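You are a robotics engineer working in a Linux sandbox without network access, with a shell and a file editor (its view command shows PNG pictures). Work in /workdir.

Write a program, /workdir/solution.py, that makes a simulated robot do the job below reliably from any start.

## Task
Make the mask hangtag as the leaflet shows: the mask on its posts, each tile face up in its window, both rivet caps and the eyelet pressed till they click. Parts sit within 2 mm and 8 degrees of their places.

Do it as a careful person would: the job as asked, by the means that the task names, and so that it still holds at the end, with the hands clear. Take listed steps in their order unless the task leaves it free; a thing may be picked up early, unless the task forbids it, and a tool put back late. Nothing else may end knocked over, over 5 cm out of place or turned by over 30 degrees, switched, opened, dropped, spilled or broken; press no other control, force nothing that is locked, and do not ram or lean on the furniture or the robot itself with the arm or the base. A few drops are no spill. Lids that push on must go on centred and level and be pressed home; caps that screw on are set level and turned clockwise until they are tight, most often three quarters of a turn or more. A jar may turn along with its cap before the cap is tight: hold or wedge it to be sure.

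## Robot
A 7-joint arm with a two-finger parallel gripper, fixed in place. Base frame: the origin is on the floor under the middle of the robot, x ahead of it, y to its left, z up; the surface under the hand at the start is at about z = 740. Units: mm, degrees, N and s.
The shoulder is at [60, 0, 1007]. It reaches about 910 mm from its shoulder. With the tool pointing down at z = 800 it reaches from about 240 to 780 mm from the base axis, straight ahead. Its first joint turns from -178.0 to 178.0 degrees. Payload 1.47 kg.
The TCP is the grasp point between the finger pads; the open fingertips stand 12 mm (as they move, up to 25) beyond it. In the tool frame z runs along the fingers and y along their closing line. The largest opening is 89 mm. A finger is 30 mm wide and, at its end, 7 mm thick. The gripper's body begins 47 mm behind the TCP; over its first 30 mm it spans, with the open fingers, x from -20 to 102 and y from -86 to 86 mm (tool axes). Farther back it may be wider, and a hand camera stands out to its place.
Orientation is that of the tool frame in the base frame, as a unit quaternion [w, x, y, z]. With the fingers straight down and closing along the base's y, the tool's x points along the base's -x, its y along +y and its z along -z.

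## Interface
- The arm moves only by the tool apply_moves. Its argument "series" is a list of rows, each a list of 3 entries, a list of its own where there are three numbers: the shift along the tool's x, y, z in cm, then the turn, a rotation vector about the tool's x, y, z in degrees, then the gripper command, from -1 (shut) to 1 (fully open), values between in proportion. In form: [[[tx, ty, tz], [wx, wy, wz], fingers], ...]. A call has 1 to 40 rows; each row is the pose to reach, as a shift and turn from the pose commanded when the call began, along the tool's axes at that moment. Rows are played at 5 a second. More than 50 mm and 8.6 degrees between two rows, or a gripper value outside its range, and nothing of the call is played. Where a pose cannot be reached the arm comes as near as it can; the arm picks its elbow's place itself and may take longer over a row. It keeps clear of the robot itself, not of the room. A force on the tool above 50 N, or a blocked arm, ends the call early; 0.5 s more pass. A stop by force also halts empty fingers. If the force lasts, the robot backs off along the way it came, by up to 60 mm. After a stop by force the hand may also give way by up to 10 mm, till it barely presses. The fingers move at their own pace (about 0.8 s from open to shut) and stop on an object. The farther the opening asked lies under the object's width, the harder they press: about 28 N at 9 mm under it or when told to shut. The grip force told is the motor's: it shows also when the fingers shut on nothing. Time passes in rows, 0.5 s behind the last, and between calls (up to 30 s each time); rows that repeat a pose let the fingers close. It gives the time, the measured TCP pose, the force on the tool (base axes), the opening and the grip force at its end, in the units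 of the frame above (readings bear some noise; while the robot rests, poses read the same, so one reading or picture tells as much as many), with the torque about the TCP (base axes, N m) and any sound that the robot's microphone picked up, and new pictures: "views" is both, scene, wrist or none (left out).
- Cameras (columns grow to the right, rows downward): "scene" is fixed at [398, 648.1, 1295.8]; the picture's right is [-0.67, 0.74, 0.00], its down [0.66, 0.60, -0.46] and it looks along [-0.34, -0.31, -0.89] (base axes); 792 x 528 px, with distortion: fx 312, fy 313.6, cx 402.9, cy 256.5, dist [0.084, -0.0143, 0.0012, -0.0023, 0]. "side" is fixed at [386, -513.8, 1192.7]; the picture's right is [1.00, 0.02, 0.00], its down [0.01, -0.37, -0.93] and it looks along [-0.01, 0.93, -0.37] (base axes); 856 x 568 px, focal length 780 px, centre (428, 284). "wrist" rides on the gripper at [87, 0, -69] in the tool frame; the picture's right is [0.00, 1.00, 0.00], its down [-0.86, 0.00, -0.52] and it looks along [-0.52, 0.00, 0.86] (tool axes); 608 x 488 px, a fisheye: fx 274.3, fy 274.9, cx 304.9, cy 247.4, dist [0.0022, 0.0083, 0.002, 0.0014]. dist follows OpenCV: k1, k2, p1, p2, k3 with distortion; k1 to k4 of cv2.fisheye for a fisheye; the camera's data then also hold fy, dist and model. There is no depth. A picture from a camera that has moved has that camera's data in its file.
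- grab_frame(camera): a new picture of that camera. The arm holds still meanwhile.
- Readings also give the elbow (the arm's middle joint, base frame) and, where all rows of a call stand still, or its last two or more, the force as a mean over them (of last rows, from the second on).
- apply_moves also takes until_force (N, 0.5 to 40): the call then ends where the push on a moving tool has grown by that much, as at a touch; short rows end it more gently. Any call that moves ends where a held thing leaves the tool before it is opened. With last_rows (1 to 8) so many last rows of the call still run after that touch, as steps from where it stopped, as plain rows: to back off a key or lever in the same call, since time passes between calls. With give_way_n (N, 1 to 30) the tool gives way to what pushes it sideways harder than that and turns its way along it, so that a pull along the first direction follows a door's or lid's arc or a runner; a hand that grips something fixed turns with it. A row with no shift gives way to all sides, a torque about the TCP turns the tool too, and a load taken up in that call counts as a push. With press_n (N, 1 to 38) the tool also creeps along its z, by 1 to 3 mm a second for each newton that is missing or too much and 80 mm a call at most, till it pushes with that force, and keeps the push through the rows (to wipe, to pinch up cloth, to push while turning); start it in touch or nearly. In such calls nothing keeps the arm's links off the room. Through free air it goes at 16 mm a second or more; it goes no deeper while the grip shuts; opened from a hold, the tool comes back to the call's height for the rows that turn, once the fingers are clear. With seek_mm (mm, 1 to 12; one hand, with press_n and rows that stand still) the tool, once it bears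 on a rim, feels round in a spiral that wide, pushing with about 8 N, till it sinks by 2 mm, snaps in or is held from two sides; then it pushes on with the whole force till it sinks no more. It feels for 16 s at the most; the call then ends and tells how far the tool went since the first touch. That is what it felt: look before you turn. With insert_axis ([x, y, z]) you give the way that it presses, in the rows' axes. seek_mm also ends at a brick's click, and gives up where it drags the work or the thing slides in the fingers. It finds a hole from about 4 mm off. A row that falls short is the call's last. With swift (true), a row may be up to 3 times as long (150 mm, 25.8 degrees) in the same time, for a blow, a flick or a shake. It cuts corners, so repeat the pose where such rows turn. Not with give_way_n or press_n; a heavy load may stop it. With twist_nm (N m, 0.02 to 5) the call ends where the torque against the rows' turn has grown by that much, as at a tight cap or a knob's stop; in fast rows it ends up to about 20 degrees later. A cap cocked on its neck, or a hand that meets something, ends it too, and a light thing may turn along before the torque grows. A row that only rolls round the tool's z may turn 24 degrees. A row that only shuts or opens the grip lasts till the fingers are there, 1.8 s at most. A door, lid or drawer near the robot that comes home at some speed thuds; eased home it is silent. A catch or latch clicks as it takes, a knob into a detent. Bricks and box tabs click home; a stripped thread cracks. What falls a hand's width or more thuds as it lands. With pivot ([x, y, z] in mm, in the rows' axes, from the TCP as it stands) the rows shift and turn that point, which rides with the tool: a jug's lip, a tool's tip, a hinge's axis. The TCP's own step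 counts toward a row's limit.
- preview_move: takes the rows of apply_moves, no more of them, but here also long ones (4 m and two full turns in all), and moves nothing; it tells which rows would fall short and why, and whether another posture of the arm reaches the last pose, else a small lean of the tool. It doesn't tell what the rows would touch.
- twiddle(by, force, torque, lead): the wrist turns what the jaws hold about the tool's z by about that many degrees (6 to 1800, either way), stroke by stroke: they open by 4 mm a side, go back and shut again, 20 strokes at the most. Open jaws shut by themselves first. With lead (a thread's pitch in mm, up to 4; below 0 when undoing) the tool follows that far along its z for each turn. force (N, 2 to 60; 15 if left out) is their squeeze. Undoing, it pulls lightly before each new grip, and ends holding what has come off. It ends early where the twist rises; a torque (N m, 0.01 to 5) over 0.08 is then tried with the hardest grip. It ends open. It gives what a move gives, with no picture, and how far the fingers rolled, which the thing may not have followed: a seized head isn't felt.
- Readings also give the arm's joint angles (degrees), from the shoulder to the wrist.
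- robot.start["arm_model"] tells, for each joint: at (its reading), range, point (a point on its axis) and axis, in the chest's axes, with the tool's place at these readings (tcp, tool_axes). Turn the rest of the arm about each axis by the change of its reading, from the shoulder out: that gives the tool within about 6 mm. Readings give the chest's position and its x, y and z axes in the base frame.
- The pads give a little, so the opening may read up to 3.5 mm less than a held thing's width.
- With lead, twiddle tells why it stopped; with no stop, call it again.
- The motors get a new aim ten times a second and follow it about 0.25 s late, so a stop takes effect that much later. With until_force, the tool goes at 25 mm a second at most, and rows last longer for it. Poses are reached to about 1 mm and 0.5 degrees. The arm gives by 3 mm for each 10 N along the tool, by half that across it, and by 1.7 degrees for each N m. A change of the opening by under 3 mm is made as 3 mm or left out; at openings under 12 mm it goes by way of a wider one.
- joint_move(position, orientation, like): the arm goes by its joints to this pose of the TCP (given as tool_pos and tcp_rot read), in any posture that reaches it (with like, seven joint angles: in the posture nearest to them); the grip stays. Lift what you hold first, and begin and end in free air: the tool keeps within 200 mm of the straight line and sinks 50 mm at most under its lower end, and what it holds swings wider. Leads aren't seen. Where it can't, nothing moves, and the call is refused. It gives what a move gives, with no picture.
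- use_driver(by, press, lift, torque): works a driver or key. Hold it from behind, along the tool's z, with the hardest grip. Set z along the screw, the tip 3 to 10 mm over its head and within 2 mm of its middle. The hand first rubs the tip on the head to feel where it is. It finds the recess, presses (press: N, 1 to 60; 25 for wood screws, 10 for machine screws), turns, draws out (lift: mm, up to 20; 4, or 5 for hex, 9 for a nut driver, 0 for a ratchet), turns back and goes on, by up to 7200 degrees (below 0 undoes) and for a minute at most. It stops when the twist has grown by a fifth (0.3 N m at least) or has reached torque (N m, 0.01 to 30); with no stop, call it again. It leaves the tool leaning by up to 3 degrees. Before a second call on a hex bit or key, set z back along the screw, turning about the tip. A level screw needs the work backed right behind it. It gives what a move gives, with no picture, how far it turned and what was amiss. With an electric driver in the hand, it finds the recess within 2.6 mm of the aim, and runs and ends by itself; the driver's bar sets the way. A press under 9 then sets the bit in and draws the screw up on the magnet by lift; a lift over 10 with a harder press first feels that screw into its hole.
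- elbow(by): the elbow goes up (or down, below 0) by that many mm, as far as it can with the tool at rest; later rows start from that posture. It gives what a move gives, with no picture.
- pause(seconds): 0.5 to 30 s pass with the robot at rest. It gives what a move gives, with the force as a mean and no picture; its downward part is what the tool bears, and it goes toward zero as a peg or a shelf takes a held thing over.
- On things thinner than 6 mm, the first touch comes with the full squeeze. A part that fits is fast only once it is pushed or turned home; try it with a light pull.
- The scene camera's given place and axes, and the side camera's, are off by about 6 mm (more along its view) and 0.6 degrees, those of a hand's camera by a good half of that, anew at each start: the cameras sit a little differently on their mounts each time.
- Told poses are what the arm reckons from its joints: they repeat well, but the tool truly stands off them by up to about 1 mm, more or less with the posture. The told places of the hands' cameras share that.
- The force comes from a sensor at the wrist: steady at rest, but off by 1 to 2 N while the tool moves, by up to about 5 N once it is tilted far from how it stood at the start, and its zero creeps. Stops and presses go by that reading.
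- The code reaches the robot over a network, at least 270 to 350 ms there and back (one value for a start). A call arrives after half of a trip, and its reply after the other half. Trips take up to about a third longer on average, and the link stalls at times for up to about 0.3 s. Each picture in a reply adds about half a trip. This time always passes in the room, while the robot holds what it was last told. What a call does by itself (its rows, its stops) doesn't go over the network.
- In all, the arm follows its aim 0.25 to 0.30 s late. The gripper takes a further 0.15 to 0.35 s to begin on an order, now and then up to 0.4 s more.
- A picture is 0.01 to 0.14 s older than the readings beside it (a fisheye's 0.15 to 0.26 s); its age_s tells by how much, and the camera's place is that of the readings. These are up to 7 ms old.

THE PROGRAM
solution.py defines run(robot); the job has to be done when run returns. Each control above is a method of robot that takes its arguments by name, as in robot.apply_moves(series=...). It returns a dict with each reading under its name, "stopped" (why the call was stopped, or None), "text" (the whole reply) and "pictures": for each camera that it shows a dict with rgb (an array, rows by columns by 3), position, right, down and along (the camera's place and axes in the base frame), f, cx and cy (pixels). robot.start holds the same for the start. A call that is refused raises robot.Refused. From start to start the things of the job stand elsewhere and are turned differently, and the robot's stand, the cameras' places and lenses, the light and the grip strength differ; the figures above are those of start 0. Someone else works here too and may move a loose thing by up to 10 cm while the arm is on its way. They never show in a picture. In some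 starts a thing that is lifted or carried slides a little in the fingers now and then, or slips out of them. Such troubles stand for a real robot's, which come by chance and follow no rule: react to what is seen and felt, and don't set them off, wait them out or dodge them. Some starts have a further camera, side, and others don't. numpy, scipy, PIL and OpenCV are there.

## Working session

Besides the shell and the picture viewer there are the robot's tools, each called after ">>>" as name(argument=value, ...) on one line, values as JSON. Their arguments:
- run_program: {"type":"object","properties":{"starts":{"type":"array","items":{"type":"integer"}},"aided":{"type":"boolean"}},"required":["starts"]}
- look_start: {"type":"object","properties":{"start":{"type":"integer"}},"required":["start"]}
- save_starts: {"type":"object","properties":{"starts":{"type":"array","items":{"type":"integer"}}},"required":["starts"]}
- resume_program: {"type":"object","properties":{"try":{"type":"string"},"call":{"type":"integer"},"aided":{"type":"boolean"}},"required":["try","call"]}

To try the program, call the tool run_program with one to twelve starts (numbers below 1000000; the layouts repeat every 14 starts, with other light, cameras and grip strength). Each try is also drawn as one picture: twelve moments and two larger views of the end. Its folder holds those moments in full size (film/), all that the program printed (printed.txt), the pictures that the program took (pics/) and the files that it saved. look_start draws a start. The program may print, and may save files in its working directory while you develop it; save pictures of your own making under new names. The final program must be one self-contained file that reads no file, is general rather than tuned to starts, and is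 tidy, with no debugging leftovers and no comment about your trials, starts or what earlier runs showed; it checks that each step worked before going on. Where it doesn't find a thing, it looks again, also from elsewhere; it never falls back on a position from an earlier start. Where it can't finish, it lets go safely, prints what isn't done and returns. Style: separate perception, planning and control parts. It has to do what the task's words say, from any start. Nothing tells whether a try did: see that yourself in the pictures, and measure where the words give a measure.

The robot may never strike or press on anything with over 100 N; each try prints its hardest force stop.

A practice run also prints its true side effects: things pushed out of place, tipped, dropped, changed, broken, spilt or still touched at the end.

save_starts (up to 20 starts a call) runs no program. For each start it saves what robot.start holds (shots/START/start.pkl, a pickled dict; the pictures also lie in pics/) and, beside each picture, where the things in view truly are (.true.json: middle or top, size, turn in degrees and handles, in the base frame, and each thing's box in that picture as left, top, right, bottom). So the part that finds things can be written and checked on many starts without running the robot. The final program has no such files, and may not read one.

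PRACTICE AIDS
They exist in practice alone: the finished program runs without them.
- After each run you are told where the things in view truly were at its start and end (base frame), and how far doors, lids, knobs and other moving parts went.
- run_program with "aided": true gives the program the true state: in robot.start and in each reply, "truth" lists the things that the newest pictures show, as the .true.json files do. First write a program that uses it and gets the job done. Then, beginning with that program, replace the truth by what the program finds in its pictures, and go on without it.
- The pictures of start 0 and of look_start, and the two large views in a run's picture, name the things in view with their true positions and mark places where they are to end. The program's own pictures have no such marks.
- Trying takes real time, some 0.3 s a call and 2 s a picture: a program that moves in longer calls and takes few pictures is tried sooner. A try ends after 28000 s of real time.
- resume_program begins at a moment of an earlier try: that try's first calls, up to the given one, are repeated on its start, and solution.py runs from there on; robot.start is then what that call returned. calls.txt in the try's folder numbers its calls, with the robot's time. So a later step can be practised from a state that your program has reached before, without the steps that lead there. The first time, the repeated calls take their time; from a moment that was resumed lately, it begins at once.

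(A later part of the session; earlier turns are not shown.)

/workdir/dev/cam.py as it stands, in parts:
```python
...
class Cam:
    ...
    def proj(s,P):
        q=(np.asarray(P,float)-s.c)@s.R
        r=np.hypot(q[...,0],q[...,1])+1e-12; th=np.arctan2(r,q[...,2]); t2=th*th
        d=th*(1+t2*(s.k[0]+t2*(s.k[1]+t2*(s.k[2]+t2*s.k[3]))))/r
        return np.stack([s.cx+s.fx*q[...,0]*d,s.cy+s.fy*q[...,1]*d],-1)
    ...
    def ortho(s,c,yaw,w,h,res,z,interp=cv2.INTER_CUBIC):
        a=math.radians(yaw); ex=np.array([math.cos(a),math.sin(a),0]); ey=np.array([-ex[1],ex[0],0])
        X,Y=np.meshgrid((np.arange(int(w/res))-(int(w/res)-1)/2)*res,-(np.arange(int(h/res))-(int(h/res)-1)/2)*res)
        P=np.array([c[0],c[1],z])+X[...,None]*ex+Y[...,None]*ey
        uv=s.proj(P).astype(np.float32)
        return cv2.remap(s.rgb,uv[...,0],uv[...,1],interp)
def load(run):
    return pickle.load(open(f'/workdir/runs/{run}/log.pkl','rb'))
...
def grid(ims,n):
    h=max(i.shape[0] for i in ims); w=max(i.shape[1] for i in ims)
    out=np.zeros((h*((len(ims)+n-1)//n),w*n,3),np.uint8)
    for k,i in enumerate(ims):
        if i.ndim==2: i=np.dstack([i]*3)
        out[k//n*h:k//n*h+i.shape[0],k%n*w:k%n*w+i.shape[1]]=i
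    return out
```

View /workdir/v/b.png

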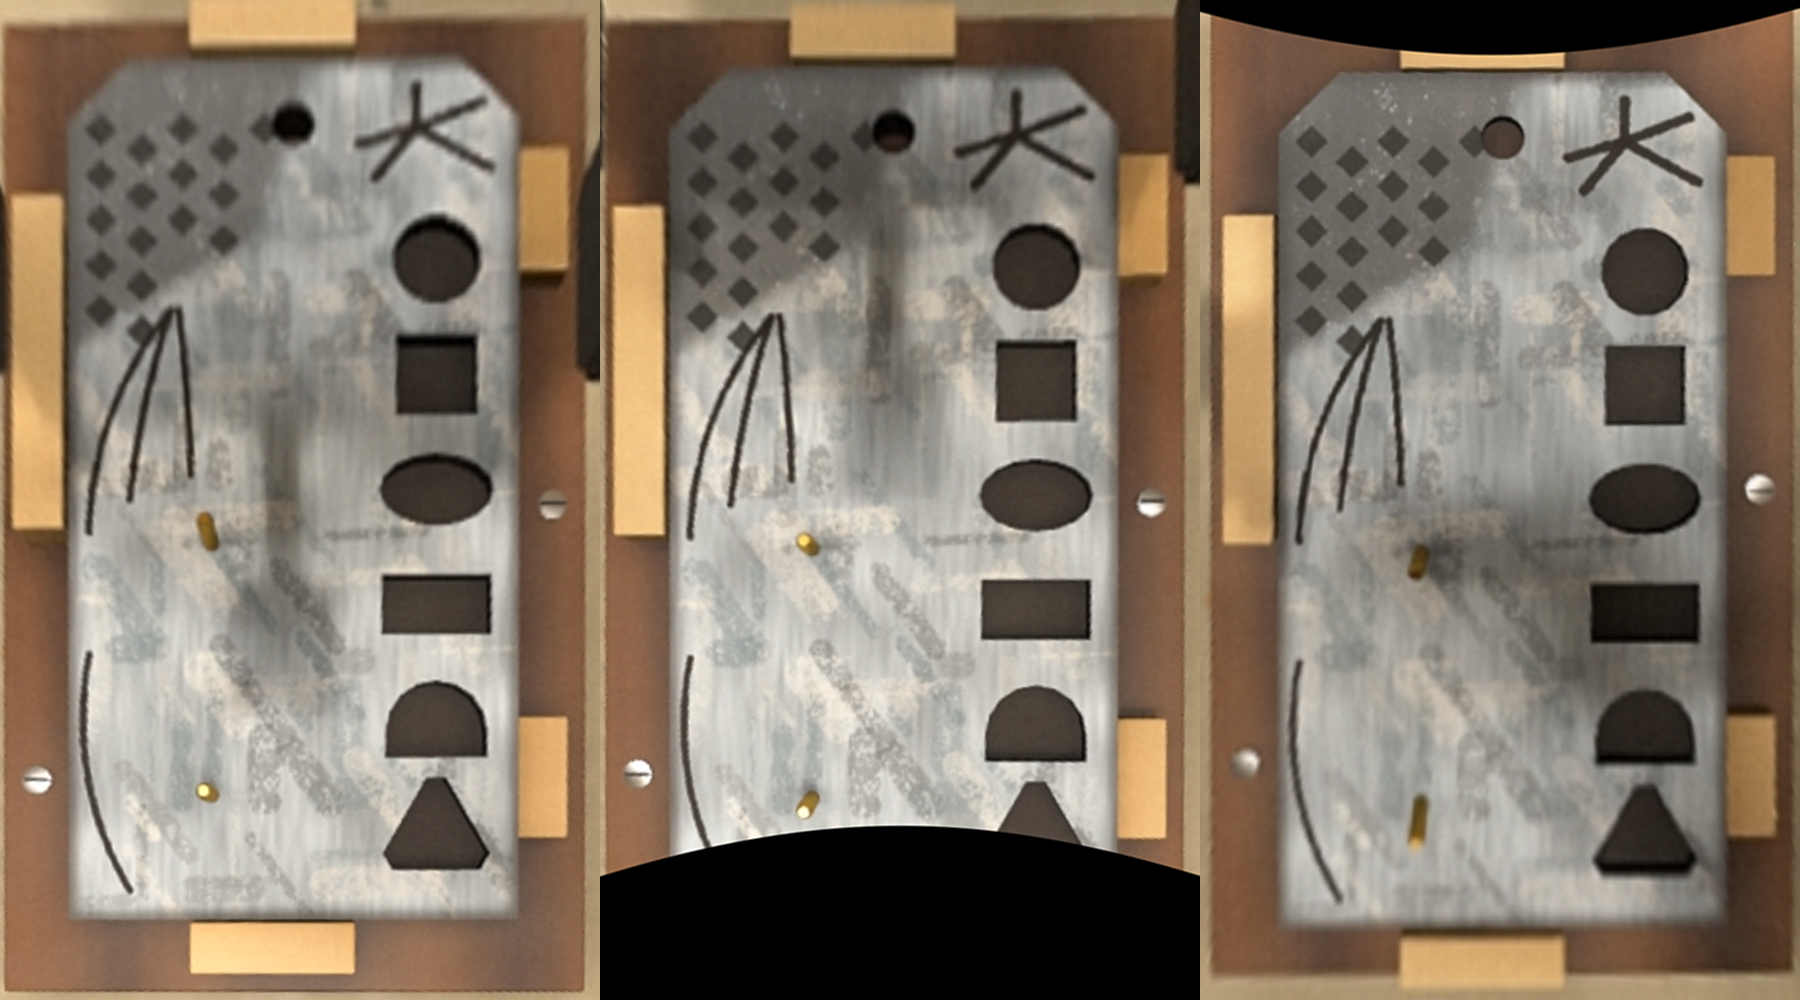

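```bash
cd /workdir; python3 -c "
import pickle,numpy as np
for s in range(20):
    d=pickle.load(open(f'shots/{s}/start.pkl','rb')); m=d['arm_model']; print(s,m['point'][0],m['range'][6],end=' | ')
"
cat > dev/base.py <<'EOF'
import numpy as np, cv2, pickle, json, math
from scipy.spatial.transform import Rotation as Rot
np.set_printoptions(precision=2,suppress=True,linewidth=200)
def q2R(q): return Rot.from_quat([q[1],q[2],q[3],q[0]]).as_matrix()
def R2q(R):
    q=Rot.from_matrix(R).as_quat(); return [float(q[3]),float(q[0]),float(q[1]),float(q[2])]
def down(yaw,pitch=0.0):
    c,s=math.cos(math.radians(yaw)),math.sin(math.radians(yaw))
    R=np.array([[-c,-s,0],[-s,c,0],[0,0,-1.0]])
    return R@Rot.from_rotvec([0,math.radians(pitch),0]).as_matrix()
class Arm:
    def __init__(s,robot):
        s.r=robot; s.last=robot.start; s.g=1.0; s.log=[]; s.cp=s.p; s.cR=s.R
    @property
    def p(s): return np.array(s.last['tool_pos'],float)
    @property
    def R(s): return q2R(s.last['tcp_rot'])
    def rec(s,rep,tag=''):
        s.last=rep
        d={k:v for k,v in rep.items() if k not in('scene','wrist','side')}; d['tag']=tag; d['cp']=s.cp; d['cR']=s.cR
        s.log.append(d)
        print(len(s.log),tag,rep.get('time_s'),rep['tool_pos'],'err',s.p-s.cp,Rot.from_matrix(s.R@s.cR.T).as_rotvec(degrees=True),'F',rep['wrist_force'],rep['width'],rep['stopped'] or '')
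        if rep['stopped']: s.cp=s.p; s.cR=s.R
        return rep
    def go(s,p=None,R=None,g=None,views='none',step=40,hold=1,tag='',**kw):
        R=s.cR if R is None else R
        p=s.cp if p is None else np.array(p,float)
        if g is not None: s.g=g
        d=s.cR.T@(p-s.cp); w=Rot.from_matrix(s.cR.T@R).as_rotvec(degrees=True)
        n=max(1,int(math.ceil(max(np.linalg.norm(d)/step,np.linalg.norm(w)/8))))
        rows=[[list(map(float,d*k/n/10)),list(map(float,w*k/n)),s.g] for k in range(1,n+1)]
        rows+=[rows[-1]]*hold
        s.cp=p; s.cR=R
        return s.rec(s.r.apply_moves(series=rows,views=views,**kw),tag)
    def save(s,name='log.pkl'):
        pickle.dump(s.log,open(name,'wb'))
def G(w): return float(np.clip(w/88.8*2-1,-1,1))
EOF
cat > dev/e2.py <<'EOF'
def run(robot):
    a=Arm(robot)
    p=np.array([300.,250,850])
    a.go(p,down(-30),tag='big')
    a.go(tag='still'); a.go(tag='still',hold=5)
    for d in ([.3,0,0],[.3,0,0],[0,.3,0],[0,-.3,0],[0,0,.3],[1,0,0],[-1,0,0],[0,2,0],[0,0,-5],[0,0,5],[0,0,-30],[0,0,30]):
        a.go(a.cp+d,tag=str(d))
    a.go(a.cp+[0,0,-30],step=3,tag='slow down'); a.go(a.cp+[0,0,30],step=3,tag='slow up')
    for w in (88.8,60,45,30,20,12,0):
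        a.go([300,250,775],g=G(w),hold=4,views='wrist',tag=f'w{w}')
        r=a.go([300,250,745],step=1.5,until_force=3,hold=0,tag='touch')
        if w==88.8: print(r['text'])
        a.go(hold=2,tag='stay')
        a.go(a.cp+[0,0,10])
    a.go([300,250,850],g=1)
    for rel in (0,-20,-90,-180):
      for r_ in (700,720,740):
        d=a.cR.T@(np.array([60+r_*.707,r_*.707,780])-a.cp); w=Rot.from_matrix(a.cR.T@down(45+rel)).as_rotvec(degrees=True)
        rep=robot.preview_move(series=[[list(d/10),list(w),1]])
        print(rel,r_,rep['text'])
    print(rep)
    a.save()
EOF
cat dev/base.py dev/e2.py > solution.py
```

```text
0 [60.0, 0.0, 0.0] [-175.0, 175.0] | 1 [60.0, 0.0, 0.0] [-175.0, 175.0] | 2 [60.0, 0.0, 0.0] [-175.0, 175.0] | 3 [60.0, 0.0, 0.0] [-175.0, 175.0] | 4 [60.0, 0.0, 0.0] [-175.0, 175.0] | 5 [60.0, 0.0, 0.0] [-175.0, 175.0] | 6 [60.0, 0.0, 0.0] [-175.0, 175.0] | 7 [60.0, 0.0, 0.0] [-175.0, 175.0] | 8 [60.0, 0.0, 0.0] [-175.0, 175.0] | 9 [60.0, 0.0, 0.0] [-175.0, 175.0] | 10 [60.0, 0.0, 0.0] [-175.0, 175.0] | 11 [60.0, 0.0, 0.0] [-175.0, 175.0] | 12 [60.0, 0.0, 0.0] [-175.0, 175.0] | 13 [60.0, 0.0, 0.0] [-175.0, 175.0] | 14 [60.0, 0.0, 0.0] [-175.0, 175.0] | 15 [60.0, 0.0, 0.0] [-175.0, 175.0] | 16 [60.0, 0.0, 0.0] [-175.0, 175.0] | 17 [60.0, 0.0, 0.0] [-175.0, 175.0] | 18 [60.0, 0.0, 0.0] [-175.0, 175.0] | 19 [60.0, 0.0, 0.0] [-175.0, 175.0] | 
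```

>>> run_program(starts=[0])

```text
start 0: the program ran to its end; ended at 78 s after 58 calls; force stops 0; side effects: none; picture: runs/003_start0/film.png
truly, at the start (base frame, mm): chipboard mask middle [283.0, 509.0, 756.0], turned -45.0 degrees; round tile middle [500.0, 92.0, 745.0], turned 174.0 degrees; square tile middle [433.0, 79.0, 745.0], turned 79.0 degrees; oval tile middle [539.0, 231.0, 745.0], turned 63.0 degrees; oblong tile middle [481.0, 213.0, 745.0], turned 136.0 degrees; arched tile middle [592.0, 131.0, 745.0], turned 61.0 degrees; triangular tile middle [396.0, 187.0, 745.0], turned 113.0 degrees; rivet cap middle [472.0, 259.0, 745.0], turned -121.0 degrees; rivet cap middle [171.0, 306.0, 745.0], turned 133.0 degrees; eyelet middle [162.0, 531.0, 745.0], turned 36.0 degrees; jumbo hangtag middle [392.0, 350.0, 757.0], turned -45.0 degrees
truly, at the end (base frame, mm): chipboard mask middle [283.0, 509.0, 756.0], turned -45.0 degrees; round tile middle [500.0, 92.0, 745.0], turned 174.0 degrees; square tile middle [433.0, 79.0, 745.0], turned 79.0 degrees; oval tile middle [539.0, 231.0, 745.0], turned 63.0 degrees; oblong tile middle [481.0, 213.0, 745.0], turned 136.0 degrees; arched tile middle [592.0, 131.0, 745.0], turned 61.0 degrees; triangular tile middle [396.0, 187.0, 745.0], turned 113.0 degrees; rivet cap middle [472.0, 259.0, 745.0], turned -121.0 degrees; rivet cap middle [171.0, 306.0, 745.0], turned 133.0 degrees; eyelet middle [162.0, 531.0, 745.0], turned 36.0 degrees; jumbo hangtag middle [392.0, 350.0, 757.0], turned -45.0 degrees
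e now lies on the row's line, as far along as the tool got
40 stay 64.5 [302.8, 253.5, 781.2] err [0.2 0.4 0.3] [0. 0. 0.] F [-0.4, -0.9, 1.7] 11.6 
41  65.8 [302.8, 253.6, 790.3] err [ 0.2  0.5 -0.6] [0.14 0.08 0.01] F [0.0, -0.2, 0.3] 12.0 
42 w0 67.7 [300.8, 250.3, 775.1] err [0.8 0.3 0.1] [0.14 0.08 0.01] F [0.2, -0.2, 0.2] 0.0 
43 touch 69.4 [300.1, 250.8, 772.9] err [ 0.1  0.8 27.9] [0. 0. 0.] F [0.3, -0.4, 0.6] 0.0 stopped in row 3: the force on the tool changed by as much as was asked; the commanded pose now lies on the row's line, as far along as the tool got
44 stay 70.8 [300.1, 250.8, 772.9] err [0. 0. 0.] [0.14 0.08 0.01] F [0.3, -0.2, 0.4] 0.0 
45  72.1 [300.5, 249.8, 782.9] err [ 0.4 -1.   0. ] [0.14 0.08 0.01] F [0.2, -0.3, 0.2] 0.0 
46  73.6 [300.2, 249.1, 850.2] err [ 0.2 -0.9  0.2] [0.03 0.11 0.  ] F [0.7, 0.1, 0.3] 88.8 
0 700 every row is in reach
0 720 every row is in reach
0 740 would fall short: row 1 (row 1: joint 7 at its end (1 is at the shoulder); short by 15.0 mm and 3.0 degrees; no clear posture reaches the last pose from here; it does with the tool turned by [11.0, -11.0, 0.0] degrees about the base axes)
-20 700 every row is in reach
-20 720 every row is in reach
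-20 740 would fall short: row 1 (row 1: the arm is stretched; short by 16.0 mm and 2.0 degrees; no clear posture reaches the last pose from here; it does with the tool turned by [28.0, -10.0, 0.0] degrees about the base axes)
-90 700 every row is in reach
-90 720 every row is in reach
-90 740 would fall short: row 1 (row 1: the arm is stretched; short by 15.0 mm and 1.0 degrees; no clear posture reaches the last pose from here; it does with the tool turned by [11.0, -11.0, 0.0] degrees about the base axes)
-180 700 every row is in reach
-180 720 every row is in reach
-180 740 would fall short: row 1 (row 1: the arm is stretched; short by 15.0 mm and 4.0 degrees; no clear posture reaches the last pose from here; it does with the tool turned by [11.0, -11.0, 0.0] degrees about the base axes)
{'stopped': None, 'text': 'would fall short: row 1 (row 1: the arm is stretched; short by 15.0 mm and 4.0 degrees; no clear posture reaches the last pose from here; it does with the tool turned by [11.0, -11.0, 0.0] degrees about the base axes)', 'would fall short': 'row 1 (row 1: the arm is stretched; short by 15.0 mm and 4.0 degrees; no clear posture reaches the last pose from here; it does with the tool turned by [11.0, -11.0, 0.0] degrees about the base axes)', 'pictures': {}}
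```

```bash
cd /workdir; cut -c1-330 runs/003_start0/printed.txt
```

```text
1 big 2.7 [299.7, 249.4, 850.3] err [-0.3 -0.6  0.3] [-0.11  0.03 -0.02] F [-0.2, -0.2, 0.8] 88.8 
2 still 4.0 [299.6, 249.5, 850.3] err [-0.4 -0.5  0.3] [-0.11  0.03  0.09] F [0.0, -0.3, 0.8] 88.8 
3 still 6.1 [299.6, 249.5, 850.3] err [-0.4 -0.5  0.3] [-0.11  0.03  0.09] F [0.0, -0.3, 0.7] 88.8 
4 [0.3, 0, 0] 7.4 [299.6, 249.5, 850.3] err [-0.7 -0.5  0.3] [-0.11  0.03  0.09] F [0.0, -0.3, 0.7] 88.8 
5 [0.3, 0, 0] 8.6 [299.6, 249.5, 850.3] err [-1.  -0.5  0.3] [-0.11  0.03  0.09] F [0.0, -0.3, 0.7] 88.8 
6 [0, 0.3, 0] 9.9 [300.6, 250.2, 850.3] err [ 0.  -0.1  0.3] [-0.22  0.06  0.09] F [-0.1, 0.1, 0.5] 88.8 
7 [0, -0.3, 0] 11.2 [300.5, 250.2, 850.3] err [-0.1  0.2  0.3] [-0.11  0.03  0.09] F [0.0, 0.0, 0.5] 88.8 
8 [0, 0, 0.3] 12.4 [300.5, 250.2, 850.3] err [-0.1  0.2  0. ] [-0.11  0.03  0.09] F [0.0, -0.1, 0.5] 88.8 
9 [1, 0, 0] 13.7 [301.3, 249.6, 850.0] err [-0.3 -0.4 -0.3] [-0.11  0.03  0.09] F [-0.2, 0.1, 0.5] 88.8 
10 [-1, 0, 0] 14.9 [301.3, 249.7, 850.0] err [ 0.7 -0.3 -0.3] [-0.11  0.03  0.09] F [-0.1, 0.0, 0.5] 88.8 
11 [0, 2, 0] 16.2 [300.6, 251.8, 849.9] err [ 0.  -0.2 -0.4] [-0.22  0.06  0.09] F [0.0, -0.3, -0.2] 88.8 
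12 [0, 0, -5] 17.5 [300.5, 251.7, 845.4] err [-0.1 -0.3  0.1] [-0.22  0.06  0.09] F [0.2, -0.2, 0.4] 88.8 
13 [0, 0, 5] 18.8 [300.2, 251.5, 850.2] err [-0.4 -0.5 -0.1] [-0.11  0.03  0.09] F [0.1, -0.1, -0.1] 88.8 
14 [0, 0, -30] 20.1 [300.3, 251.5, 820.4] err [-0.3 -0.5  0.1] [-0.22  0.06  0.09] F [-0.1, -0.2, 0.0] 88.8 
15 [0, 0, 30] 21.4 [300.5, 251.4, 850.7] err [-0.1 -0.6  0.4] [-0.11  0.03  0.09] F [0.0, 0.0, -0.4] 88.8 
16 slow down 24.4 [300.0, 251.0, 820.4] err [-0.6 -1.   0.1] [-0.22  0.06  0.09] F [-0.1, 0.1, 0.0] 88.8 
17 slow up 27.5 [300.6, 251.6, 850.6] err [ 0.  -0.4  0.3] [-0.11  0.03  0.09] F [0.1, -0.3, 0.0] 88.8 
18 w88.8 29.7 [299.5, 249.1, 775.0] err [-0.5 -0.9  0. ] [-0.11  0.03  0.09] F [-0.1, 0.1, 0.1] 88.8 
19 touch 32.3 [299.8, 249.3, 767.3] err [-0.2 -0.7 22.3] [ 0.    0.   -0.02] F [-0.1, -0.9, 2.1] 88.8 stopped in row 8: the force on the tool changed by as much as was asked; the commanded pose now lies on the row's line, as far along as the tool got
time_s: 32.3
tool_pos: [299.8, 249.3, 767.3]
tcp_rot: [0.0, 0.259, 0.966, 0.0]
wrist_force: [-0.1, -0.9, 2.1]
wrist_torque: [0.12, -0.08, -0.02]
width: 88.8
gripper_force: 0.0
joint angles: [58.8, 2.2, -12.4, 154.6, 1.1, 23.2, -104.7]
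elbow: [102.1, 47.0, 1298.0]
joints allow a turn about the tool's z of: [280.0, -70.0]
chest position: [0.0, 0.1, 1007.0]
chest axes: [[1.0, 0.0, 0.0], [0.0, 1.0, 0.0], [0.0, 0.0, 1.0]]
stopped in row 8: the force on the tool changed by as much as was asked; the commanded pose now lies on the row's line, as far along as the tool got
20 stay 33.8 [299.8, 249.3, 767.3] err [0. 0. 0.] [0. 0. 0.] F [0.1, -1.0, 2.2] 88.8 
21  35.1 [299.3, 249.4, 777.0] err [-0.5  0.1 -0.3] [-0.22  0.06  0.11] F [-0.3, -0.4, 0.1] 88.8 
22 w60 37.0 [302.1, 253.2, 777.3] err [2.1 3.2 2.3] [ 0.63 -0.29 -0.11] F [1.6, 3.7, 2.6] 60.8 
23 touch 38.5 [302.2, 253.2, 777.6] err [ 2.2  3.2 32.6] [ 0.74 -0.32 -0.11] F [0.0, 0.1, 0.2] 60.0 stopped in row 2: the force on the tool changed by as much as was asked; the commanded pose now lies on the row's line, as far along as the tool got
24 stay 39.9 [302.2, 253.2, 777.7] err [0.  0.  0.1] [0. 0. 0.] F [0.0, 0.2, 0.5] 60.0 
25  41.2 [301.9, 252.6, 786.9] err [-0.3 -0.6 -0.7] [-0.11  0.03 -0.  ] F [-0.1, 0.2, -0.1] 60.0 
26 w45 43.0 [302.5, 254.0, 779.7] err [2.5 4.  4.7] [ 0.83 -0.46  0.22] F [0.7, 4.4, 7.0] 46.0 
27 touch 44.5 [302.2, 253.8, 779.8] err [ 2.2  3.8 34.8] [ 0.94 -0.49  0.11] F [-0.8, -0.8, 1.0] 44.8 stopped in row 2: the force on the tool changed by as much as was asked; the commanded pose now lies on the row's line, as far along as the tool got
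28 stay 46.0 [302.6, 254.1, 779.8] err [0.4 0.3 0. ] [0. 0. 0.] F [0.1, 0.0, 0.2] 44.8 
29  47.3 [302.7, 253.8, 789.8] err [0.5 0.  0. ] [-0.11  0.03 -0.  ] F [-0.4, -0.1, 0.0] 44.8 
30 w30 49.2 [303.8, 255.2, 780.9] err [3.8 5.2 5.9] [ 0.99 -0.74  0.22] F [1.1, 6.4, 8.2] 31.2 
31 touch 50.6 [303.6, 254.9, 781.0] err [ 3.6  4.9 36. ] [ 1.1  -0.77  0.22] F [-0.7, -0.6, 1.1] 30.0 stopped in row 2: the force on the tool changed by as much as was asked; the commanded pose now lies on the row's line, as far along as the tool got
32 stay 52.1 [303.9, 255.3, 781.0] err [0.3 0.4 0. ] [0. 0. 0.] F [0.0, 0.0, 0.1] 30.0 
33  53.3 [303.9, 255.4, 790.7] err [ 0.3  0.5 -0.3] [0. 0. 0.] F [0.1, 0.2, -0.3] 30.0 
34 w20 55.2 [303.5, 254.7, 781.3] err [3.5 4.7 6.3] [ 0.8  -0.57 -0.  ] F [2.0, 3.2, 9.3] 20.8 
35 touch 56.7 [303.3, 254.3, 781.3] err [ 3.3  4.3 36.3] [ 0.88 -0.71 -0.01] F [-0.5, -1.4, 1.2] 19.6 stopped in row 2: the force on the tool changed by as much as was asked; the commanded pose now lies on the row's line, as far along as the tool got
36 stay 58.2 [303.6, 254.8, 781.3] err [0.3 0.5 0. ] [0. 0. 0.] F [0.1, -0.5, 0.2] 20.0 
37  59.5 [303.7, 254.8, 791.4] err [0.4 0.5 0.1] [0. 0. 0.] F [0.4, -0.2, 0.1] 20.0 
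38 w12 61.4 [302.6, 253.1, 780.9] err [2.6 3.1 5.9] [ 0.52 -0.73 -0.04] F [0.3, 0.4, 12.1] 12.0 
39 touch 63.0 [302.6, 253.1, 780.9] err [ 2.6  3.1 35.9] [ 0.49 -0.84 -0.05] F [-0.2, -1.1, 2.1] 12.0 stopped in row 3: the force on the tool changed by as much as was asked; the commanded pose now lies on the row's line, as far along as the tool got
40 stay 64.5 [302.8, 253.5, 781.2] err [0.2 0.4 0.3] [0. 0. 0.] F [-0.4, -0.9, 1.7] 11.6 
41  65.8 [302.8, 253.6, 790.3] err [ 0.2  0.5 -0.6] [0.14 0.08 0.01] F [0.0, -0.2, 0.3] 12.0 
42 w0 67.7 [300.8, 250.3, 775.1] err [0.8 0.3 0.1] [0.14 0.08 0.01] F [0.2, -0.2, 0.2] 0.0 
43 touch 69.4 [300.1, 250.8, 772.9] err [ 0.1  0.8 27.9] [0. 0. 0.] F [0.3, -0.4, 0.6] 0.0 stopped in row 3: the force on the tool changed by as much as was asked; the commanded pose now lies on the row's line, as far along as the tool got
44 stay 70.8 [300.1, 250.8, 772.9] err [0. 0. 0.] [0.14 0.08 0.01] F [0.3, -0.2, 0.4] 0.0 
45  72.1 [300.5, 249.8, 782.9] err [ 0.4 -1.   0. ] [0.14 0.08 0.01] F [0.2, -0.3, 0.2] 0.0 
46  73.6 [300.2, 249.1, 850.2] err [ 0.2 -0.9  0.2] [0.03 0.11 0.  ] F [0.7, 0.1, 0.3] 88.8 
0 700 every row is in reach
0 720 every row is in reach
0 740 would fall short: row 1 (row 1: joint 7 at its end (1 is at the shoulder); short by 15.0 mm and 3.0 degrees; no clear posture reaches the last pose from here; it does with the tool turned by [11.0, -11.0, 0.0] degrees about the base axes)
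-20 700 every row is in reach
-20 720 every row is in reach
-20 740 would fall short: row 1 (row 1: the arm is stretched; short by 16.0 mm and 2.0 degrees; no clear posture reaches the last pose from here; it does with the tool turned by [28.0, -10.0, 0.0] degrees about the base axes)
-90 700 every row is in reach
-90 720 every row is in reach
-90 740 would fall short: row 1 (row 1: the arm is stretched; short by 15.0 mm and 1.0 degrees; no clear posture reaches the last pose from here; it does with the tool turned by [11.0, -11.0, 0.0] degrees about the base axes)
-180 700 every row is in reach
-180 720 every row is in reach
-180 740 would fall short: row 1 (row 1: the arm is stretched; short by 15.0 mm and 4.0 degrees; no clear posture reaches the last pose from here; it does with the tool turned by [11.0, -11.0, 0.0] degrees about the base axes)
{'stopped': None, 'text': 'would fall short: row 1 (row 1: the arm is stretched; short by 15.0 mm and 4.0 degrees; no clear posture reaches the last pose from here; it does with the tool turned by [11.0, -11.0, 0.0] degrees about the base axes)', 'would fall short': 'row 1 (row 1: the arm is stretched; short by 15.0 mm and 4.0 d
```

```bash
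cd /workdir; cat > dev/truths.py <<'EOF'
import json,glob,numpy as np,math
def layout(s):
    T={}
    for k in range(s%14,20,14):
        for f in glob.glob(f'/workdir/shots/{k}/pics/*.true.json'):
            for t in json.load(open(f))['things']: T[(t['name'],tuple(t['centre']))]=t
    L=list(T.values())
    if s%14==8: L.append(dict(name='jumbo hangtag',centre=[533.,421.,757.],yaw=-45.))
    return L
def tagof(s): return [t for t in layout(s) if t['name']=='jumbo hangtag'][0]
if __name__=='__main__':
    for s in range(14):
        g=tagof(s); a=math.radians(g['yaw']); R=np.array([[math.cos(a),math.sin(a)],[-math.sin(a),math.cos(a)]])
        print(s,' '.join(f"{t['name'][:3]}({','.join(str(int(v)) for v in R@(np.array(t['centre'][:2])-g['centre'][:2]))})r{int(math.hypot(t['centre'][0]-60,t['centre'][1]))}" for t in sorted(layout(s),key=lambda t:t['name']) if t['name']!='spacer'))
EOF
python3 dev/truths.py
python3 -c "
import sys; sys.path.insert(0,'dev')
from cam import *
from truths import *
ims=[]
for s in range(20):
    c=Cam(pickle.load(open(f'shots/{s}/start.pkl','rb'))['pictures']['wrist']); g=tagof(s)
    ims.append(c.ortho(g['centre'],g['yaw'],300,440,1.7,755))
save('a.png',grid(ims,10))
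"
```

```text
0 arc(296,-13)r547 blu(529,-34)r683 chi(-189,35)r555 eye(-290,-34)r540 jum(0,0)r482 obl(159,-33)r471 ova(188,19)r531 riv(120,-7)r486 riv(-125,-187)r325 rou(258,-106)r449 squ(220,-162)r381 tri(118,-112)r384
1 arc(-108,-25)r553 chi(-197,40)r651 eye(-178,-67)r548 jum(0,0)r544 obl(-21,-180)r376 ova(184,70)r606 riv(118,-74)r457 riv(-234,132)r750 rou(142,-35)r498 squ(240,1)r548 tri(168,-188)r348
2 arc(394,-8)r648 chi(-187,38)r606 eye(-174,-112)r460 jum(0,0)r533 obl(321,-50)r572 ova(128,-97)r450 riv(-159,119)r674 riv(-293,43)r652 rou(145,16)r565 squ(238,-167)r429 tri(114,-29)r513
3 arc(282,-85)r609 chi(-189,35)r697 eye(-313,-8)r704 jum(0,0)r632 obl(295,79)r765 ova(127,-115)r528 riv(-354,74)r796 riv(-263,-181)r528 rou(102,-20)r618 squ(144,-20)r625 tri(258,-30)r649
4 arc(121,-48)r463 blu(530,-35)r723 chi(-181,41)r544 eye(-121,9)r499 jum(0,0)r484 obl(364,-14)r617 ova(123,48)r555 riv(-136,-177)r321 riv(-176,-61)r443 rou(-138,-104)r391 squ(294,-109)r499 tri(270,-60)r522
5 arc(160,-173)r410 chi(-181,23)r574 eye(-185,-61)r493 jum(0,0)r533 obl(380,21)r693 ova(176,-55)r522 riv(-113,69)r606 riv(-127,-119)r422 rou(-141,-62)r481 squ(118,70)r623 tri(208,27)r611
6 arc(140,-24)r559 chi(-190,38)r691 eye(-2,-160)r437 jum(0,0)r593 obl(241,101)r695 ova(331,-34)r589 riv(108,120)r703 riv(-120,-179)r465 rou(-110,-100)r531 squ(173,47)r632 tri(193,-111)r478
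7 arc(272,94)r743 chi(-189,35)r636 eye(-293,0)r636 jum(0,0)r583 obl(-98,-100)r486 ova(292,-144)r548 riv(-118,-15)r573 riv(-228,-106)r513 rou(323,-34)r655 squ(142,-101)r513 tri(152,31)r642
8 arc(-103,78)r713 chi(-188,33)r683 eye(-298,-114)r579 jum(0,0)r633 obl(-127,-84)r555 ova(139,-119)r542 riv(-74,-159)r474 riv(-266,-2)r670 rou(185,-24)r647 squ(240,11)r700 tri(193,-92)r586
9 arc(203,15)r675 chi(-197,30)r695 eye(-183,-184)r488 jum(0,0)r632 obl(287,-201)r510 ova(210,-113)r555 riv(-336,2)r724 riv(-168,-123)r539 rou(8,-185)r446 squ(-120,-195)r456 tri(115,-122)r520
10 arc(312,113)r803 chi(-189,35)r697 eye(-152,-153)r506 jum(0,0)r632 obl(249,-171)r517 ova(-21,-184)r448 riv(113,-163)r479 riv(-166,-101)r559 rou(-105,-44)r599 squ(267,-26)r657 tri(188,-60)r597
11 arc(-113,6)r567 chi(-189,35)r621 eye(-357,36)r706 han(-58,293)r834 jum(0,0)r536 obl(259,-37)r532 ova(311,18)r604 riv(-112,-81)r484 riv(-327,-9)r652 rou(174,-116)r430 squ(103,53)r586 tri(321,-96)r506
12 arc(113,-92)r393 chi(-180,30)r568 eye(-127,-152)r381 jum(0,0)r487 obl(242,14)r529 ova(381,-36)r548 riv(-359,-171)r524 riv(-26,-160)r334 rou(-104,108)r615 squ(-61,-191)r316 tri(151,-39)r452
13 arc(199,-185)r290 chi(-190,35)r588 eye(-133,-46)r488 jum(0,0)r480 obl(89,117)r582 ova(130,-187)r278 riv(-136,-150)r405 riv(123,22)r488 rou(213,-41)r434 squ(375,114)r633 tri(125,-26)r439
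```

View /workdir/v/a.png

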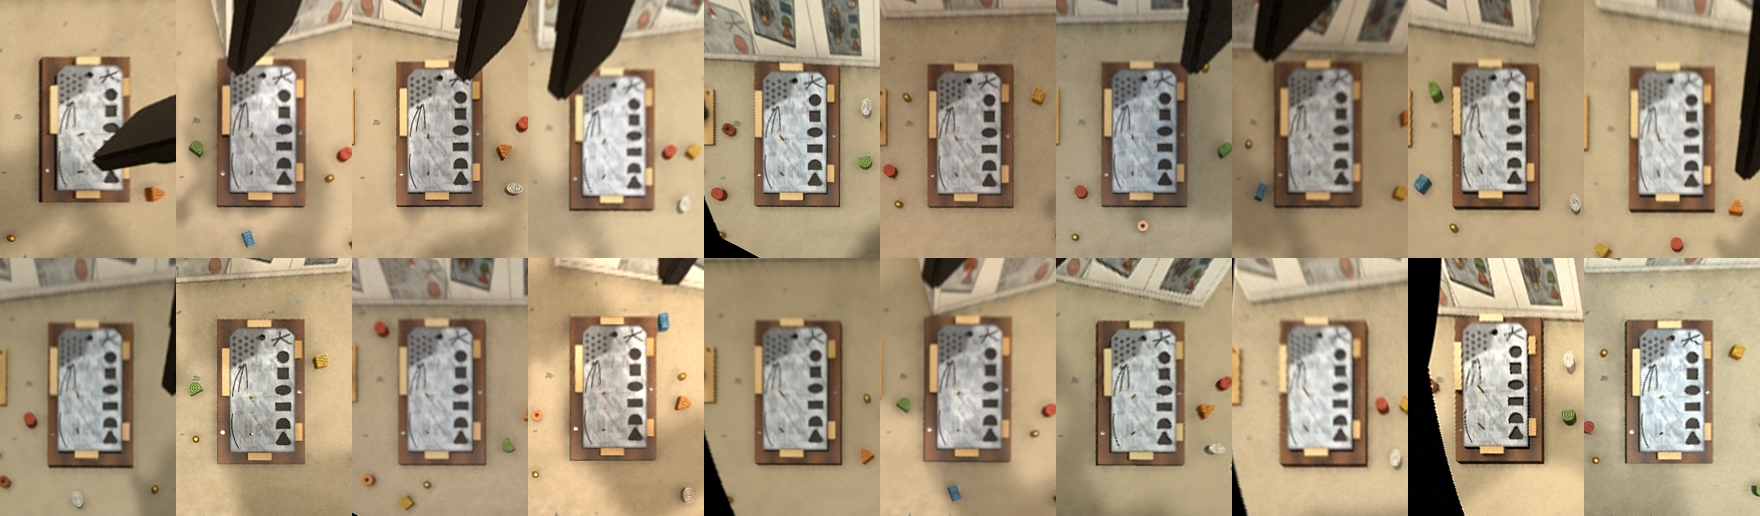

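```bash
cd /workdir; cat > dev/ba.py <<'EOF'
import sys; sys.path.insert(0,'/workdir/dev')
from cam import *
from scipy.optimize import least_squares
from scipy.ndimage import gaussian_filter1d
np.set_printoptions(precision=2,suppress=True,linewidth=200)
def seg(P,n,closed=True,trim=0.18):
    P=np.array(P,float); Q=np.roll(P,-1,0) if closed else P[1:]; pts=[];tan=[]
    for k,(a,b) in enumerate(zip(P,Q)):
        m=n[k] if hasattr(n,'__len__') else n
        for t in (np.linspace(trim,1-trim,m) if m>1 else [0.5][:m]): pts.append(a+(b-a)*t); tan.append((b-a)/np.linalg.norm(b-a))
    return np.array(pts),np.array(tan)
def ell(x,y,a,b,n=36,t0=0,t1=2*np.pi):
    t=t0+(np.arange(n)+.5)/n*(t1-t0); T=np.c_[-a*np.sin(t),b*np.cos(t)]
    return np.c_[x+a/2*np.cos(t),y+b/2*np.sin(t)],T/np.linalg.norm(T,axis=1)[:,None]
def rect(x,y,a,b,n=8): return seg([[x-a/2,y-b/2],[x+a/2,y-b/2],[x+a/2,y+b/2],[x-a/2,y+b/2]],n)
def cat(*L): return np.vstack([l[0] for l in L]),np.vstack([l[1] for l in L])
def arch(x,y,a,b,r): return cat(seg([[x-a/2,y+b/2-r],[x-a/2,y-b/2],[x+a/2,y-b/2],[x+a/2,y+b/2-r]],[3,10,3],False,.25),ell(x,y+b/2-r,a,2*r,20,0,np.pi))
def tri(x,y,a,b,c,d,e): return seg([[x-d/2,y-b/2],[x+d/2,y-b/2],[x+a/2,y-b/2+e],[x+c/2,y+b/2],[x-c/2,y+b/2],[x-a/2,y-b/2+e]],[8,1,8,1,8,1])
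def poly(*v): return seg(np.reshape(v,(-1,2)),10,False,.2)
def quad(x0,y0,x1,y1,x2,y2):
    t=np.linspace(.1,.9,20)[:,None]; a,m,b=np.array([[x0,y0],[x1,y1],[x2,y2]]); c=2*m-(a+b)/2
    T=2*(1-t)*(c-a)+2*t*(b-c); return (1-t)**2*a+2*t*(1-t)*c+t*t*b,T/np.linalg.norm(T,axis=1)[:,None]
def dia(x,y,a): return seg([[x,y-a],[x+a,y],[x,y+a],[x-a,y]],2,True,.35)
def outline(a,b,c): return seg([[-a/2,-b/2],[-a/2,b/2-c],[-a/2+c,b/2],[a/2-c,b/2],[a/2,b/2-c],[a/2,-b/2]],[30,4,14,4,30,16],True,.08)
def px(u,v): return [(u-894)/4.072,(495.5-v)/4.072]
def measure(cam,gray,P,T,kind,rad=3.0):
    uv=cam.proj(P); t=cam.proj(P+.2*T)-uv; t/=np.linalg.norm(t,axis=1)[:,None]
    N=np.cross(T,[0,0,1.]); n=np.c_[t[:,1],-t[:,0]]; n*=np.sign(((cam.proj(P+.2*N)-uv)*n).sum(1))[:,None]
    s=np.arange(-rad-3,rad+3.01,.25); prof=0
    for o in(-.7,0,.7):
        m=(uv[:,None]+o*t[:,None]+s[None,:,None]*n[:,None]).astype(np.float32)
        prof=prof+cv2.remap(gray,m[...,0],m[...,1],cv2.INTER_CUBIC)/3
    r=gaussian_filter1d(prof,2.4,axis=1,order=1)*4 if kind=='e' else gaussian_filter1d(prof,3.2,axis=1,order=2,truncate=6)*16*(1 if kind=='l' else -1)
    k=r[:,12:-12].argmax(1)+12; i=np.arange(len(k)); a,b,c=r[i,k-1],r[i,k],r[i,k+1]
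    d=s[k]+.25*np.clip(.5*(a-c)/(a-2*b+c-1e-9),-1,1)
    ok=(b>4)&(k>12)&(k<len(s)-13)&(uv[:,1]>6)&(uv[:,1]<430)&(np.hypot(uv[:,0]-305,uv[:,1]-247)<295)
    return uv+d[:,None]*n,n,ok,b
def ba(cams,feats,x0,z0,iters=6,prior=(.4,.05),verbose=True,fixz=False):
    grays=[cv2.cvtColor(c.rgb,cv2.COLOR_RGB2GRAY).astype(np.float32) for c in cams]
    f0=np.concatenate([f[3] for f in feats]); idx=np.cumsum([0]+[len(f[3]) for f in feats])
    x=np.r_[x0,z0,np.zeros(6),np.zeros(6*len(cams)),f0]; nf=10+6*len(cams)
    import copy
    def cam(x,k):
        c=copy.copy(cams[k]); d=x[10+6*k:16+6*k]
        c.c=cams[k].c+cams[k].R@x[4:7]+d[:3]; c.R=Rot.from_rotvec(d[3:],degrees=True).as_matrix()@cams[k].R@Rot.from_rotvec(x[7:10],degrees=True).as_matrix(); return c
    def pts(x):
        R=Rot.from_euler('z',x[2],degrees=True).as_matrix(); out=[]
        for j,f in enumerate(feats):
            p,t=f[2](*x[nf+idx[j]:nf+idx[j+1]]); out.append((np.c_[p,np.zeros(len(p))]@R.T+[x[0],x[1],x[3]],np.c_[t,np.zeros(len(p))]@R.T))
        return out
    for it in range(iters):
        PT=pts(x); M=[]
        for k in range(len(cams)):
            m=[measure(cam(x,k),grays[k],p,t,f[1],[9,6,4,3,2,2,2,2][it]) for (p,t),f in zip(PT,feats)]
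            M.append([np.concatenate([a[i] for a in m]) for i in range(3)])
        def res(x,raw=False):
            P=np.vstack([p for p,t in pts(x)])
            r=[(((cam(x,k).proj(P)-M[k][0])*M[k][1]).sum(1))[M[k][2]] for k in range(len(cams))]
            if raw: return r
            d=x[10:nf].reshape(-1,6)
            r=np.concatenate(r); sc=[2,1,.7,.4,.3,.3,.3,.3][it]; r=np.sign(r)*sc*np.sqrt(np.log1p((r/sc)**2))
            return np.r_[r/.3,(d[:,:3]/prior[0]).ravel(),(d[:,3:]/prior[1]).ravel(),x[4:7]/3,x[7:10]/.4,(x[nf:]-f0)/(.01 if it<2 else 2),(x[3]-z0)*(100 if fixz else .01)]
        x=least_squares(res,x,max_nfev=8).x
    r=res(x,True); print('med res',np.array([np.median(abs(a)) for a in r]),[len(a) for a in r])
    print('pose',x[:4],'handeye',x[4:10]); 
    if verbose: print(x[10:nf].reshape(-1,6))
    for j,f in enumerate(feats): print(f[0],x[nf+idx[j]:nf+idx[j+1]])
    return x,[cam(x,k) for k in range(len(cams))]
TAGF=[('round','e',ell,[35,56,21.5,21.5]),('square','e',rect,[35,28,19.6,19.6]),('oval','e',ell,[35,0,27.5,17.3]),('oblong','e',rect,[35,-28,26.7,14.5]),
 ('arch','e',arch,[35,-56,24.5,18.3,12.2]),('tri','e',tri,[35,-81.5,25.5,22.2,4,21,4]),('hole','e',ell,[0,89,10.4,10.4]),('outline','e',outline,[110,210,14]),
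 ('s1','l',poly,px(1019,136)+px(1016,91)),('s2','l',poly,px(1019,136)+px(1084,107)),('s3','l',poly,px(1019,136)+px(1092,178)),('s4','l',poly,px(1019,136)+px(973,187)),('s5','l',poly,px(1019,136)+px(957,154)),
 ('g1','l',quad,px(772,316)+px(713,420)+px(690,538)),('g2','l',quad,px(775,316)+px(749,410)+px(731,505)),('g3','l',quad,px(779,316)+px(787,400)+px(792,482)),('arc','l',quad,px(690,657)+px(689,780)+px(732,900))]
for k,(u,v) in enumerate([(701,136),(701,182),(701,227),(701,272),(701,317),(743,157),(743,202),(743,247),(743,292),(783,136),(783,182),(783,227),(824,157),(824,202),(824,247)]): TAGF.append((f'd{k}','e',dia,px(u,v)+[3.7]))
if __name__=='__main__':
    L=[l for l in load('002_start0') if l['pictures']]
    cams=[Cam(l['pictures']['wrist']) for l in L[:9]]
    x,cs=ba(cams,TAGF,[392.4,350,-45],755,iters=7)
    pickle.dump((x,cs),open('/tmp/ba.pkl','wb'))
EOF
time python3 dev/ba.py
```

```text
med res [0.1  0.1  0.12 0.1  0.1  0.08 0.09 0.1  0.12] [570, 570, 561, 569, 532, 512, 564, 563, 563]
pose [392.17 350.85 -44.99 757.27] handeye [-1.66  0.09  0.21 -0.01  0.24  0.11]
[[-0.54  0.02 -0.14 -0.01 -0.    0.01]
 [-0.53 -0.17  0.33  0.01 -0.02  0.05]
 [ 0.09  0.06 -0.08 -0.04  0.04  0.03]
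 [ 0.19 -0.1  -0.36 -0.03  0.06  0.02]
 [ 0.08 -0.02  0.18 -0.01  0.02  0.05]
 [ 0.7   0.04  0.05 -0.05 -0.02 -0.09]
 [ 0.18  0.   -0.12 -0.01 -0.06 -0.03]
 [ 0.05  0.09  0.1  -0.02 -0.   -0.03]
 [-0.22  0.09  0.04 -0.01  0.02 -0.01]]
round [34.96 56.01 21.31 21.32]
square [34.97 28.01 19.67 19.67]
oval [34.96 -0.02 27.3  17.41]
oblong [ 35.02 -28.06  26.65  14.62]
arch [ 34.97 -56.11  24.61  18.51  12.73]
tri [ 35.01 -81.61  26.03  22.53   4.6   21.23   4.07]
hole [-0.1  89.02 10.33 10.46]
outline [109.71 209.71  14.54]
s1 [29.91 88.3  30.11 99.34]
s2 [30.63 88.49 46.95 94.63]
s3 [30.46 87.86 48.56 77.85]
s4 [30.68 88.3  19.39 75.77]
s5 [30.5  88.85 15.53 83.7 ]
g1 [-30.03  44.36 -44.68  18.22 -50.   -10.25]
g2 [-29.83  44.18 -36.24  21.34 -40.02  -2.43]
g3 [-27.98  43.83 -26.09  24.   -24.94   3.06]
arc [-49.96 -39.18 -50.19 -70.97 -39.55 -98.52]
d0 [-47.1   88.     4.07]
d1 [-47.09  76.89   4.05]
d2 [-47.08  65.97   4.07]
d3 [-47.02  54.95   4.  ]
d4 [-47.06  43.85   4.11]
d5 [-37.06  83.01   4.08]
d6 [-37.12  72.01   4.09]
d7 [-37.06  60.86   4.09]
d8 [-37.08  49.96   4.08]
d9 [-26.99  88.05   4.03]
d10 [-27.03  77.     4.03]
d11 [-27.04  65.97   4.06]
d12 [-17.04  83.04   4.05]
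d13 [-17.04  71.98   4.06]
d14 [-17.01  60.9    4.04]
real	1m19.270s
user	1m30.970s
sys	0m0.655s
```

```bash
cd /workdir; cat > dev/e3.py <<'EOF'
def run(robot):
    a=Arm(robot)
    T=robot.start['truth']
    g=lambda n:[t for t in T if t['name']==n]
    a.go([250,400,850],down(-45),tag='big')
    for w in (88.8,70,60,50,40,30,20,12,0):
        a.go([250,400,780],g=G(w),hold=4,views='wrist',tag=f'w{w}')
        a.go([250,400,745],step=1.,until_force=2,hold=0,tag='touch')
        a.go(a.cp+[0,0,-1.5],hold=2,tag='more')
        a.go(a.cp+[0,0,15])
    a.go([250,400,830],g=1)
    a.go([392,350,830],down(-45),views='wrist',tag='tag',hold=2)
    for t in [g('chipboard mask')[0],g('eyelet')[0],g('rivet cap')[0]]+[t for t in T if 'tile' in t['name']]:
        p=np.array(t['centre']); az=math.degrees(math.atan2(p[1],p[0]-60))
        first=True
        for rel,back in ((-40,75),(-40,0),(-130,0),(-130,75),(-220,75),(-220,0)):
            ps=az+rel; d=np.array([math.cos(math.radians(ps)),math.sin(math.radians(ps)),0])*back
            q=p+d; q[2]=787
            if first: a.go(a.cp+[0,0,30],down(math.degrees(math.atan2(a.cp[1],a.cp[0]-60))-130)); a.go(q+[0,0,30],down(ps))
            first=False
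            a.go(q,down(ps),views='wrist',tag=t['name'],hold=2)
    a.go(a.cp+[0,0,50])
    a.save()
EOF
cat dev/base.py dev/e3.py > solution.py
```

```text
(no output)
```

>>> run_program(starts=[0], aided=true)

```text
start 0: the program ran to its end; ended at 289 s after 112 calls; force stops 0; side effects: none; picture: runs/004_start0/film.png
truly, at the start (base frame, mm): chipboard mask middle [283.0, 509.0, 756.0], turned -45.0 degrees; round tile middle [500.0, 92.0, 745.0], turned 174.0 degrees; square tile middle [433.0, 79.0, 745.0], turned 79.0 degrees; oval tile middle [539.0, 231.0, 745.0], turned 63.0 degrees; oblong tile middle [481.0, 213.0, 745.0], turned 136.0 degrees; arched tile middle [592.0, 131.0, 745.0], turned 61.0 degrees; triangular tile middle [396.0, 187.0, 745.0], turned 113.0 degrees; rivet cap middle [472.0, 259.0, 745.0], turned -121.0 degrees; rivet cap middle [171.0, 306.0, 745.0], turned 133.0 degrees; eyelet middle [162.0, 531.0, 745.0], turned 36.0 degrees; jumbo hangtag middle [392.0, 350.0, 757.0], turned -45.0 degrees
truly, at the end (base frame, mm): chipboard mask middle [283.0, 509.0, 756.0], turned -45.0 degrees; round tile middle [500.0, 92.0, 745.0], turned 174.0 degrees; square tile middle [433.0, 79.0, 745.0], turned 79.0 degrees; oval tile middle [539.0, 231.0, 745.0], turned 63.0 degrees; oblong tile middle [481.0, 213.0, 745.0], turned 136.0 degrees; arched tile middle [592.0, 131.0, 745.0], turned 61.0 degrees; triangular tile middle [396.0, 187.0, 745.0], turned 113.0 degrees; rivet cap middle [472.0, 259.0, 745.0], turned -121.0 degrees; rivet cap middle [171.0, 306.0, 745.0], turned 133.0 degrees; eyelet middle [162.0, 531.0, 745.0], turned 36.0 degrees; jumbo hangtag middle [392.0, 350.0, 757.0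], turned -45.0 degrees; spacer middle [675.0, -102.0, 744.0], turned -45.0 degrees
09 -0.24  0.31] F [-0.1, 0.5, -0.2] 88.8 
90 oblong tile 230.5 [554.8, 196.3, 787.7] err [0.77 0.38 0.7 ] [-0.01 -0.11  0.19] F [-0.3, 0.2, -0.3] 88.8 
91 oblong tile 232.3 [481.9, 212.8, 787.8] err [ 0.9 -0.2  0.8] [-0.01 -0.11  0.19] F [-0.2, 0.4, 0.1] 88.8 
92 oblong tile 236.2 [481.6, 213.3, 787.3] err [0.6 0.3 0.3] [ 0.07 -0.09  0.09] F [-0.4, 0.5, 0.1] 88.8 
93 oblong tile 238.0 [464.8, 140.6, 787.7] err [0.88 0.63 0.7 ] [ 0.07 -0.09  0.09] F [-0.2, 0.4, 0.0] 88.8 
94 oblong tile 241.8 [408.9, 230.7, 787.5] err [0.93 0.62 0.5 ] [-0.35 -0.07  0.31] F [-0.2, 0.2, -0.2] 88.8 
95 oblong tile 243.7 [481.9, 213.4, 787.6] err [0.9 0.4 0.6] [-0.34  0.04  0.42] F [-0.1, 0.1, -0.3] 88.8 
96  247.3 [482.3, 213.2, 817.5] err [1.3 0.2 0.5] [-0.09 -0.07  0.09] F [-0.4, 0.6, -0.2] 88.8 
97  250.4 [660.3, 97.7, 817.1] err [ 0.99 -0.23  0.1 ] [-0.11  0.03  0.15] F [-0.6, 0.3, -0.6] 88.8 
98 arched tile 251.9 [660.2, 98.3, 787.4] err [0.89 0.37 0.4 ] [-0.11  0.03  0.04] F [-0.3, -0.1, -0.3] 88.8 
99 arched tile 253.7 [592.7, 131.2, 787.7] err [0.7 0.2 0.7] [-0.11  0.03  0.04] F [-0.2, 0.0, 0.0] 88.8 
100 arched tile 257.6 [592.7, 131.3, 787.3] err [0.7 0.3 0.3] [ 0.02 -0.25  0.27] F [-0.2, 0.2, -0.3] 88.8 
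101 arched tile 259.5 [559.9, 64.0, 787.5] err [0.97 0.31 0.5 ] [ 0.    0.   -0.08] F [0.0, 0.3, -0.1] 88.8 
102 arched tile 263.3 [525.8, 164.9, 788.0] err [1.11 0.83 1.  ] [0.   0.   0.04] F [0.2, -0.2, 0.0] 88.8 
103 arched tile 265.1 [593.1, 131.6, 787.6] err [1.1 0.6 0.6] [0.   0.   0.04] F [0.4, 0.0, -0.4] 88.8 
104  268.8 [593.1, 131.5, 818.0] err [1.1 0.5 1. ] [-0.13 -0.22  0.34] F [0.0, 0.4, 0.0] 88.8 
105  272.6 [470.5, 173.4, 817.0] err [0.85 0.58 0.  ] [-0.13 -0.1  -0.01] F [-0.1, 0.3, 0.4] 88.8 
106 triangular tile 274.1 [470.4, 172.8, 787.6] err [ 0.75 -0.02  0.6 ] [-0.13 -0.1  -0.12] F [-0.2, 0.2, 0.2] 88.8 
107 triangular tile 276.0 [396.9, 187.2, 787.2] err [0.9 0.2 0.2] [-0.13 -0.1  -0.12] F [0.3, -0.1, 0.2] 88.8 
108 triangular tile 279.9 [396.7, 187.6, 787.5] err [0.7 0.6 0.5] [-0.23  0.1   0.1 ] F [-0.1, 0.0, 0.2] 88.8 
109 triangular tile 281.8 [382.5, 113.8, 787.7] err [0.68 0.45 0.7 ] [-0.23  0.1   0.1 ] F [0.0, 0.3, -0.1] 88.8 
110 triangular tile 285.7 [323.5, 201.7, 787.2] err [1.15 0.52 0.2 ] [-0.14 -0.22 -0.01] F [0.0, 0.1, 0.2] 88.8 
111 triangular tile 287.5 [396.5, 187.1, 787.2] err [0.5 0.1 0.2] [-0.13 -0.1  -0.01] F [0.3, 0.0, 0.3] 88.8 
112  289.2 [396.9, 187.2, 837.2] err [0.9 0.2 0.2] [-0.14 -0.22 -0.01] F [-0.2, 0.3, 0.2] 88.8
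```

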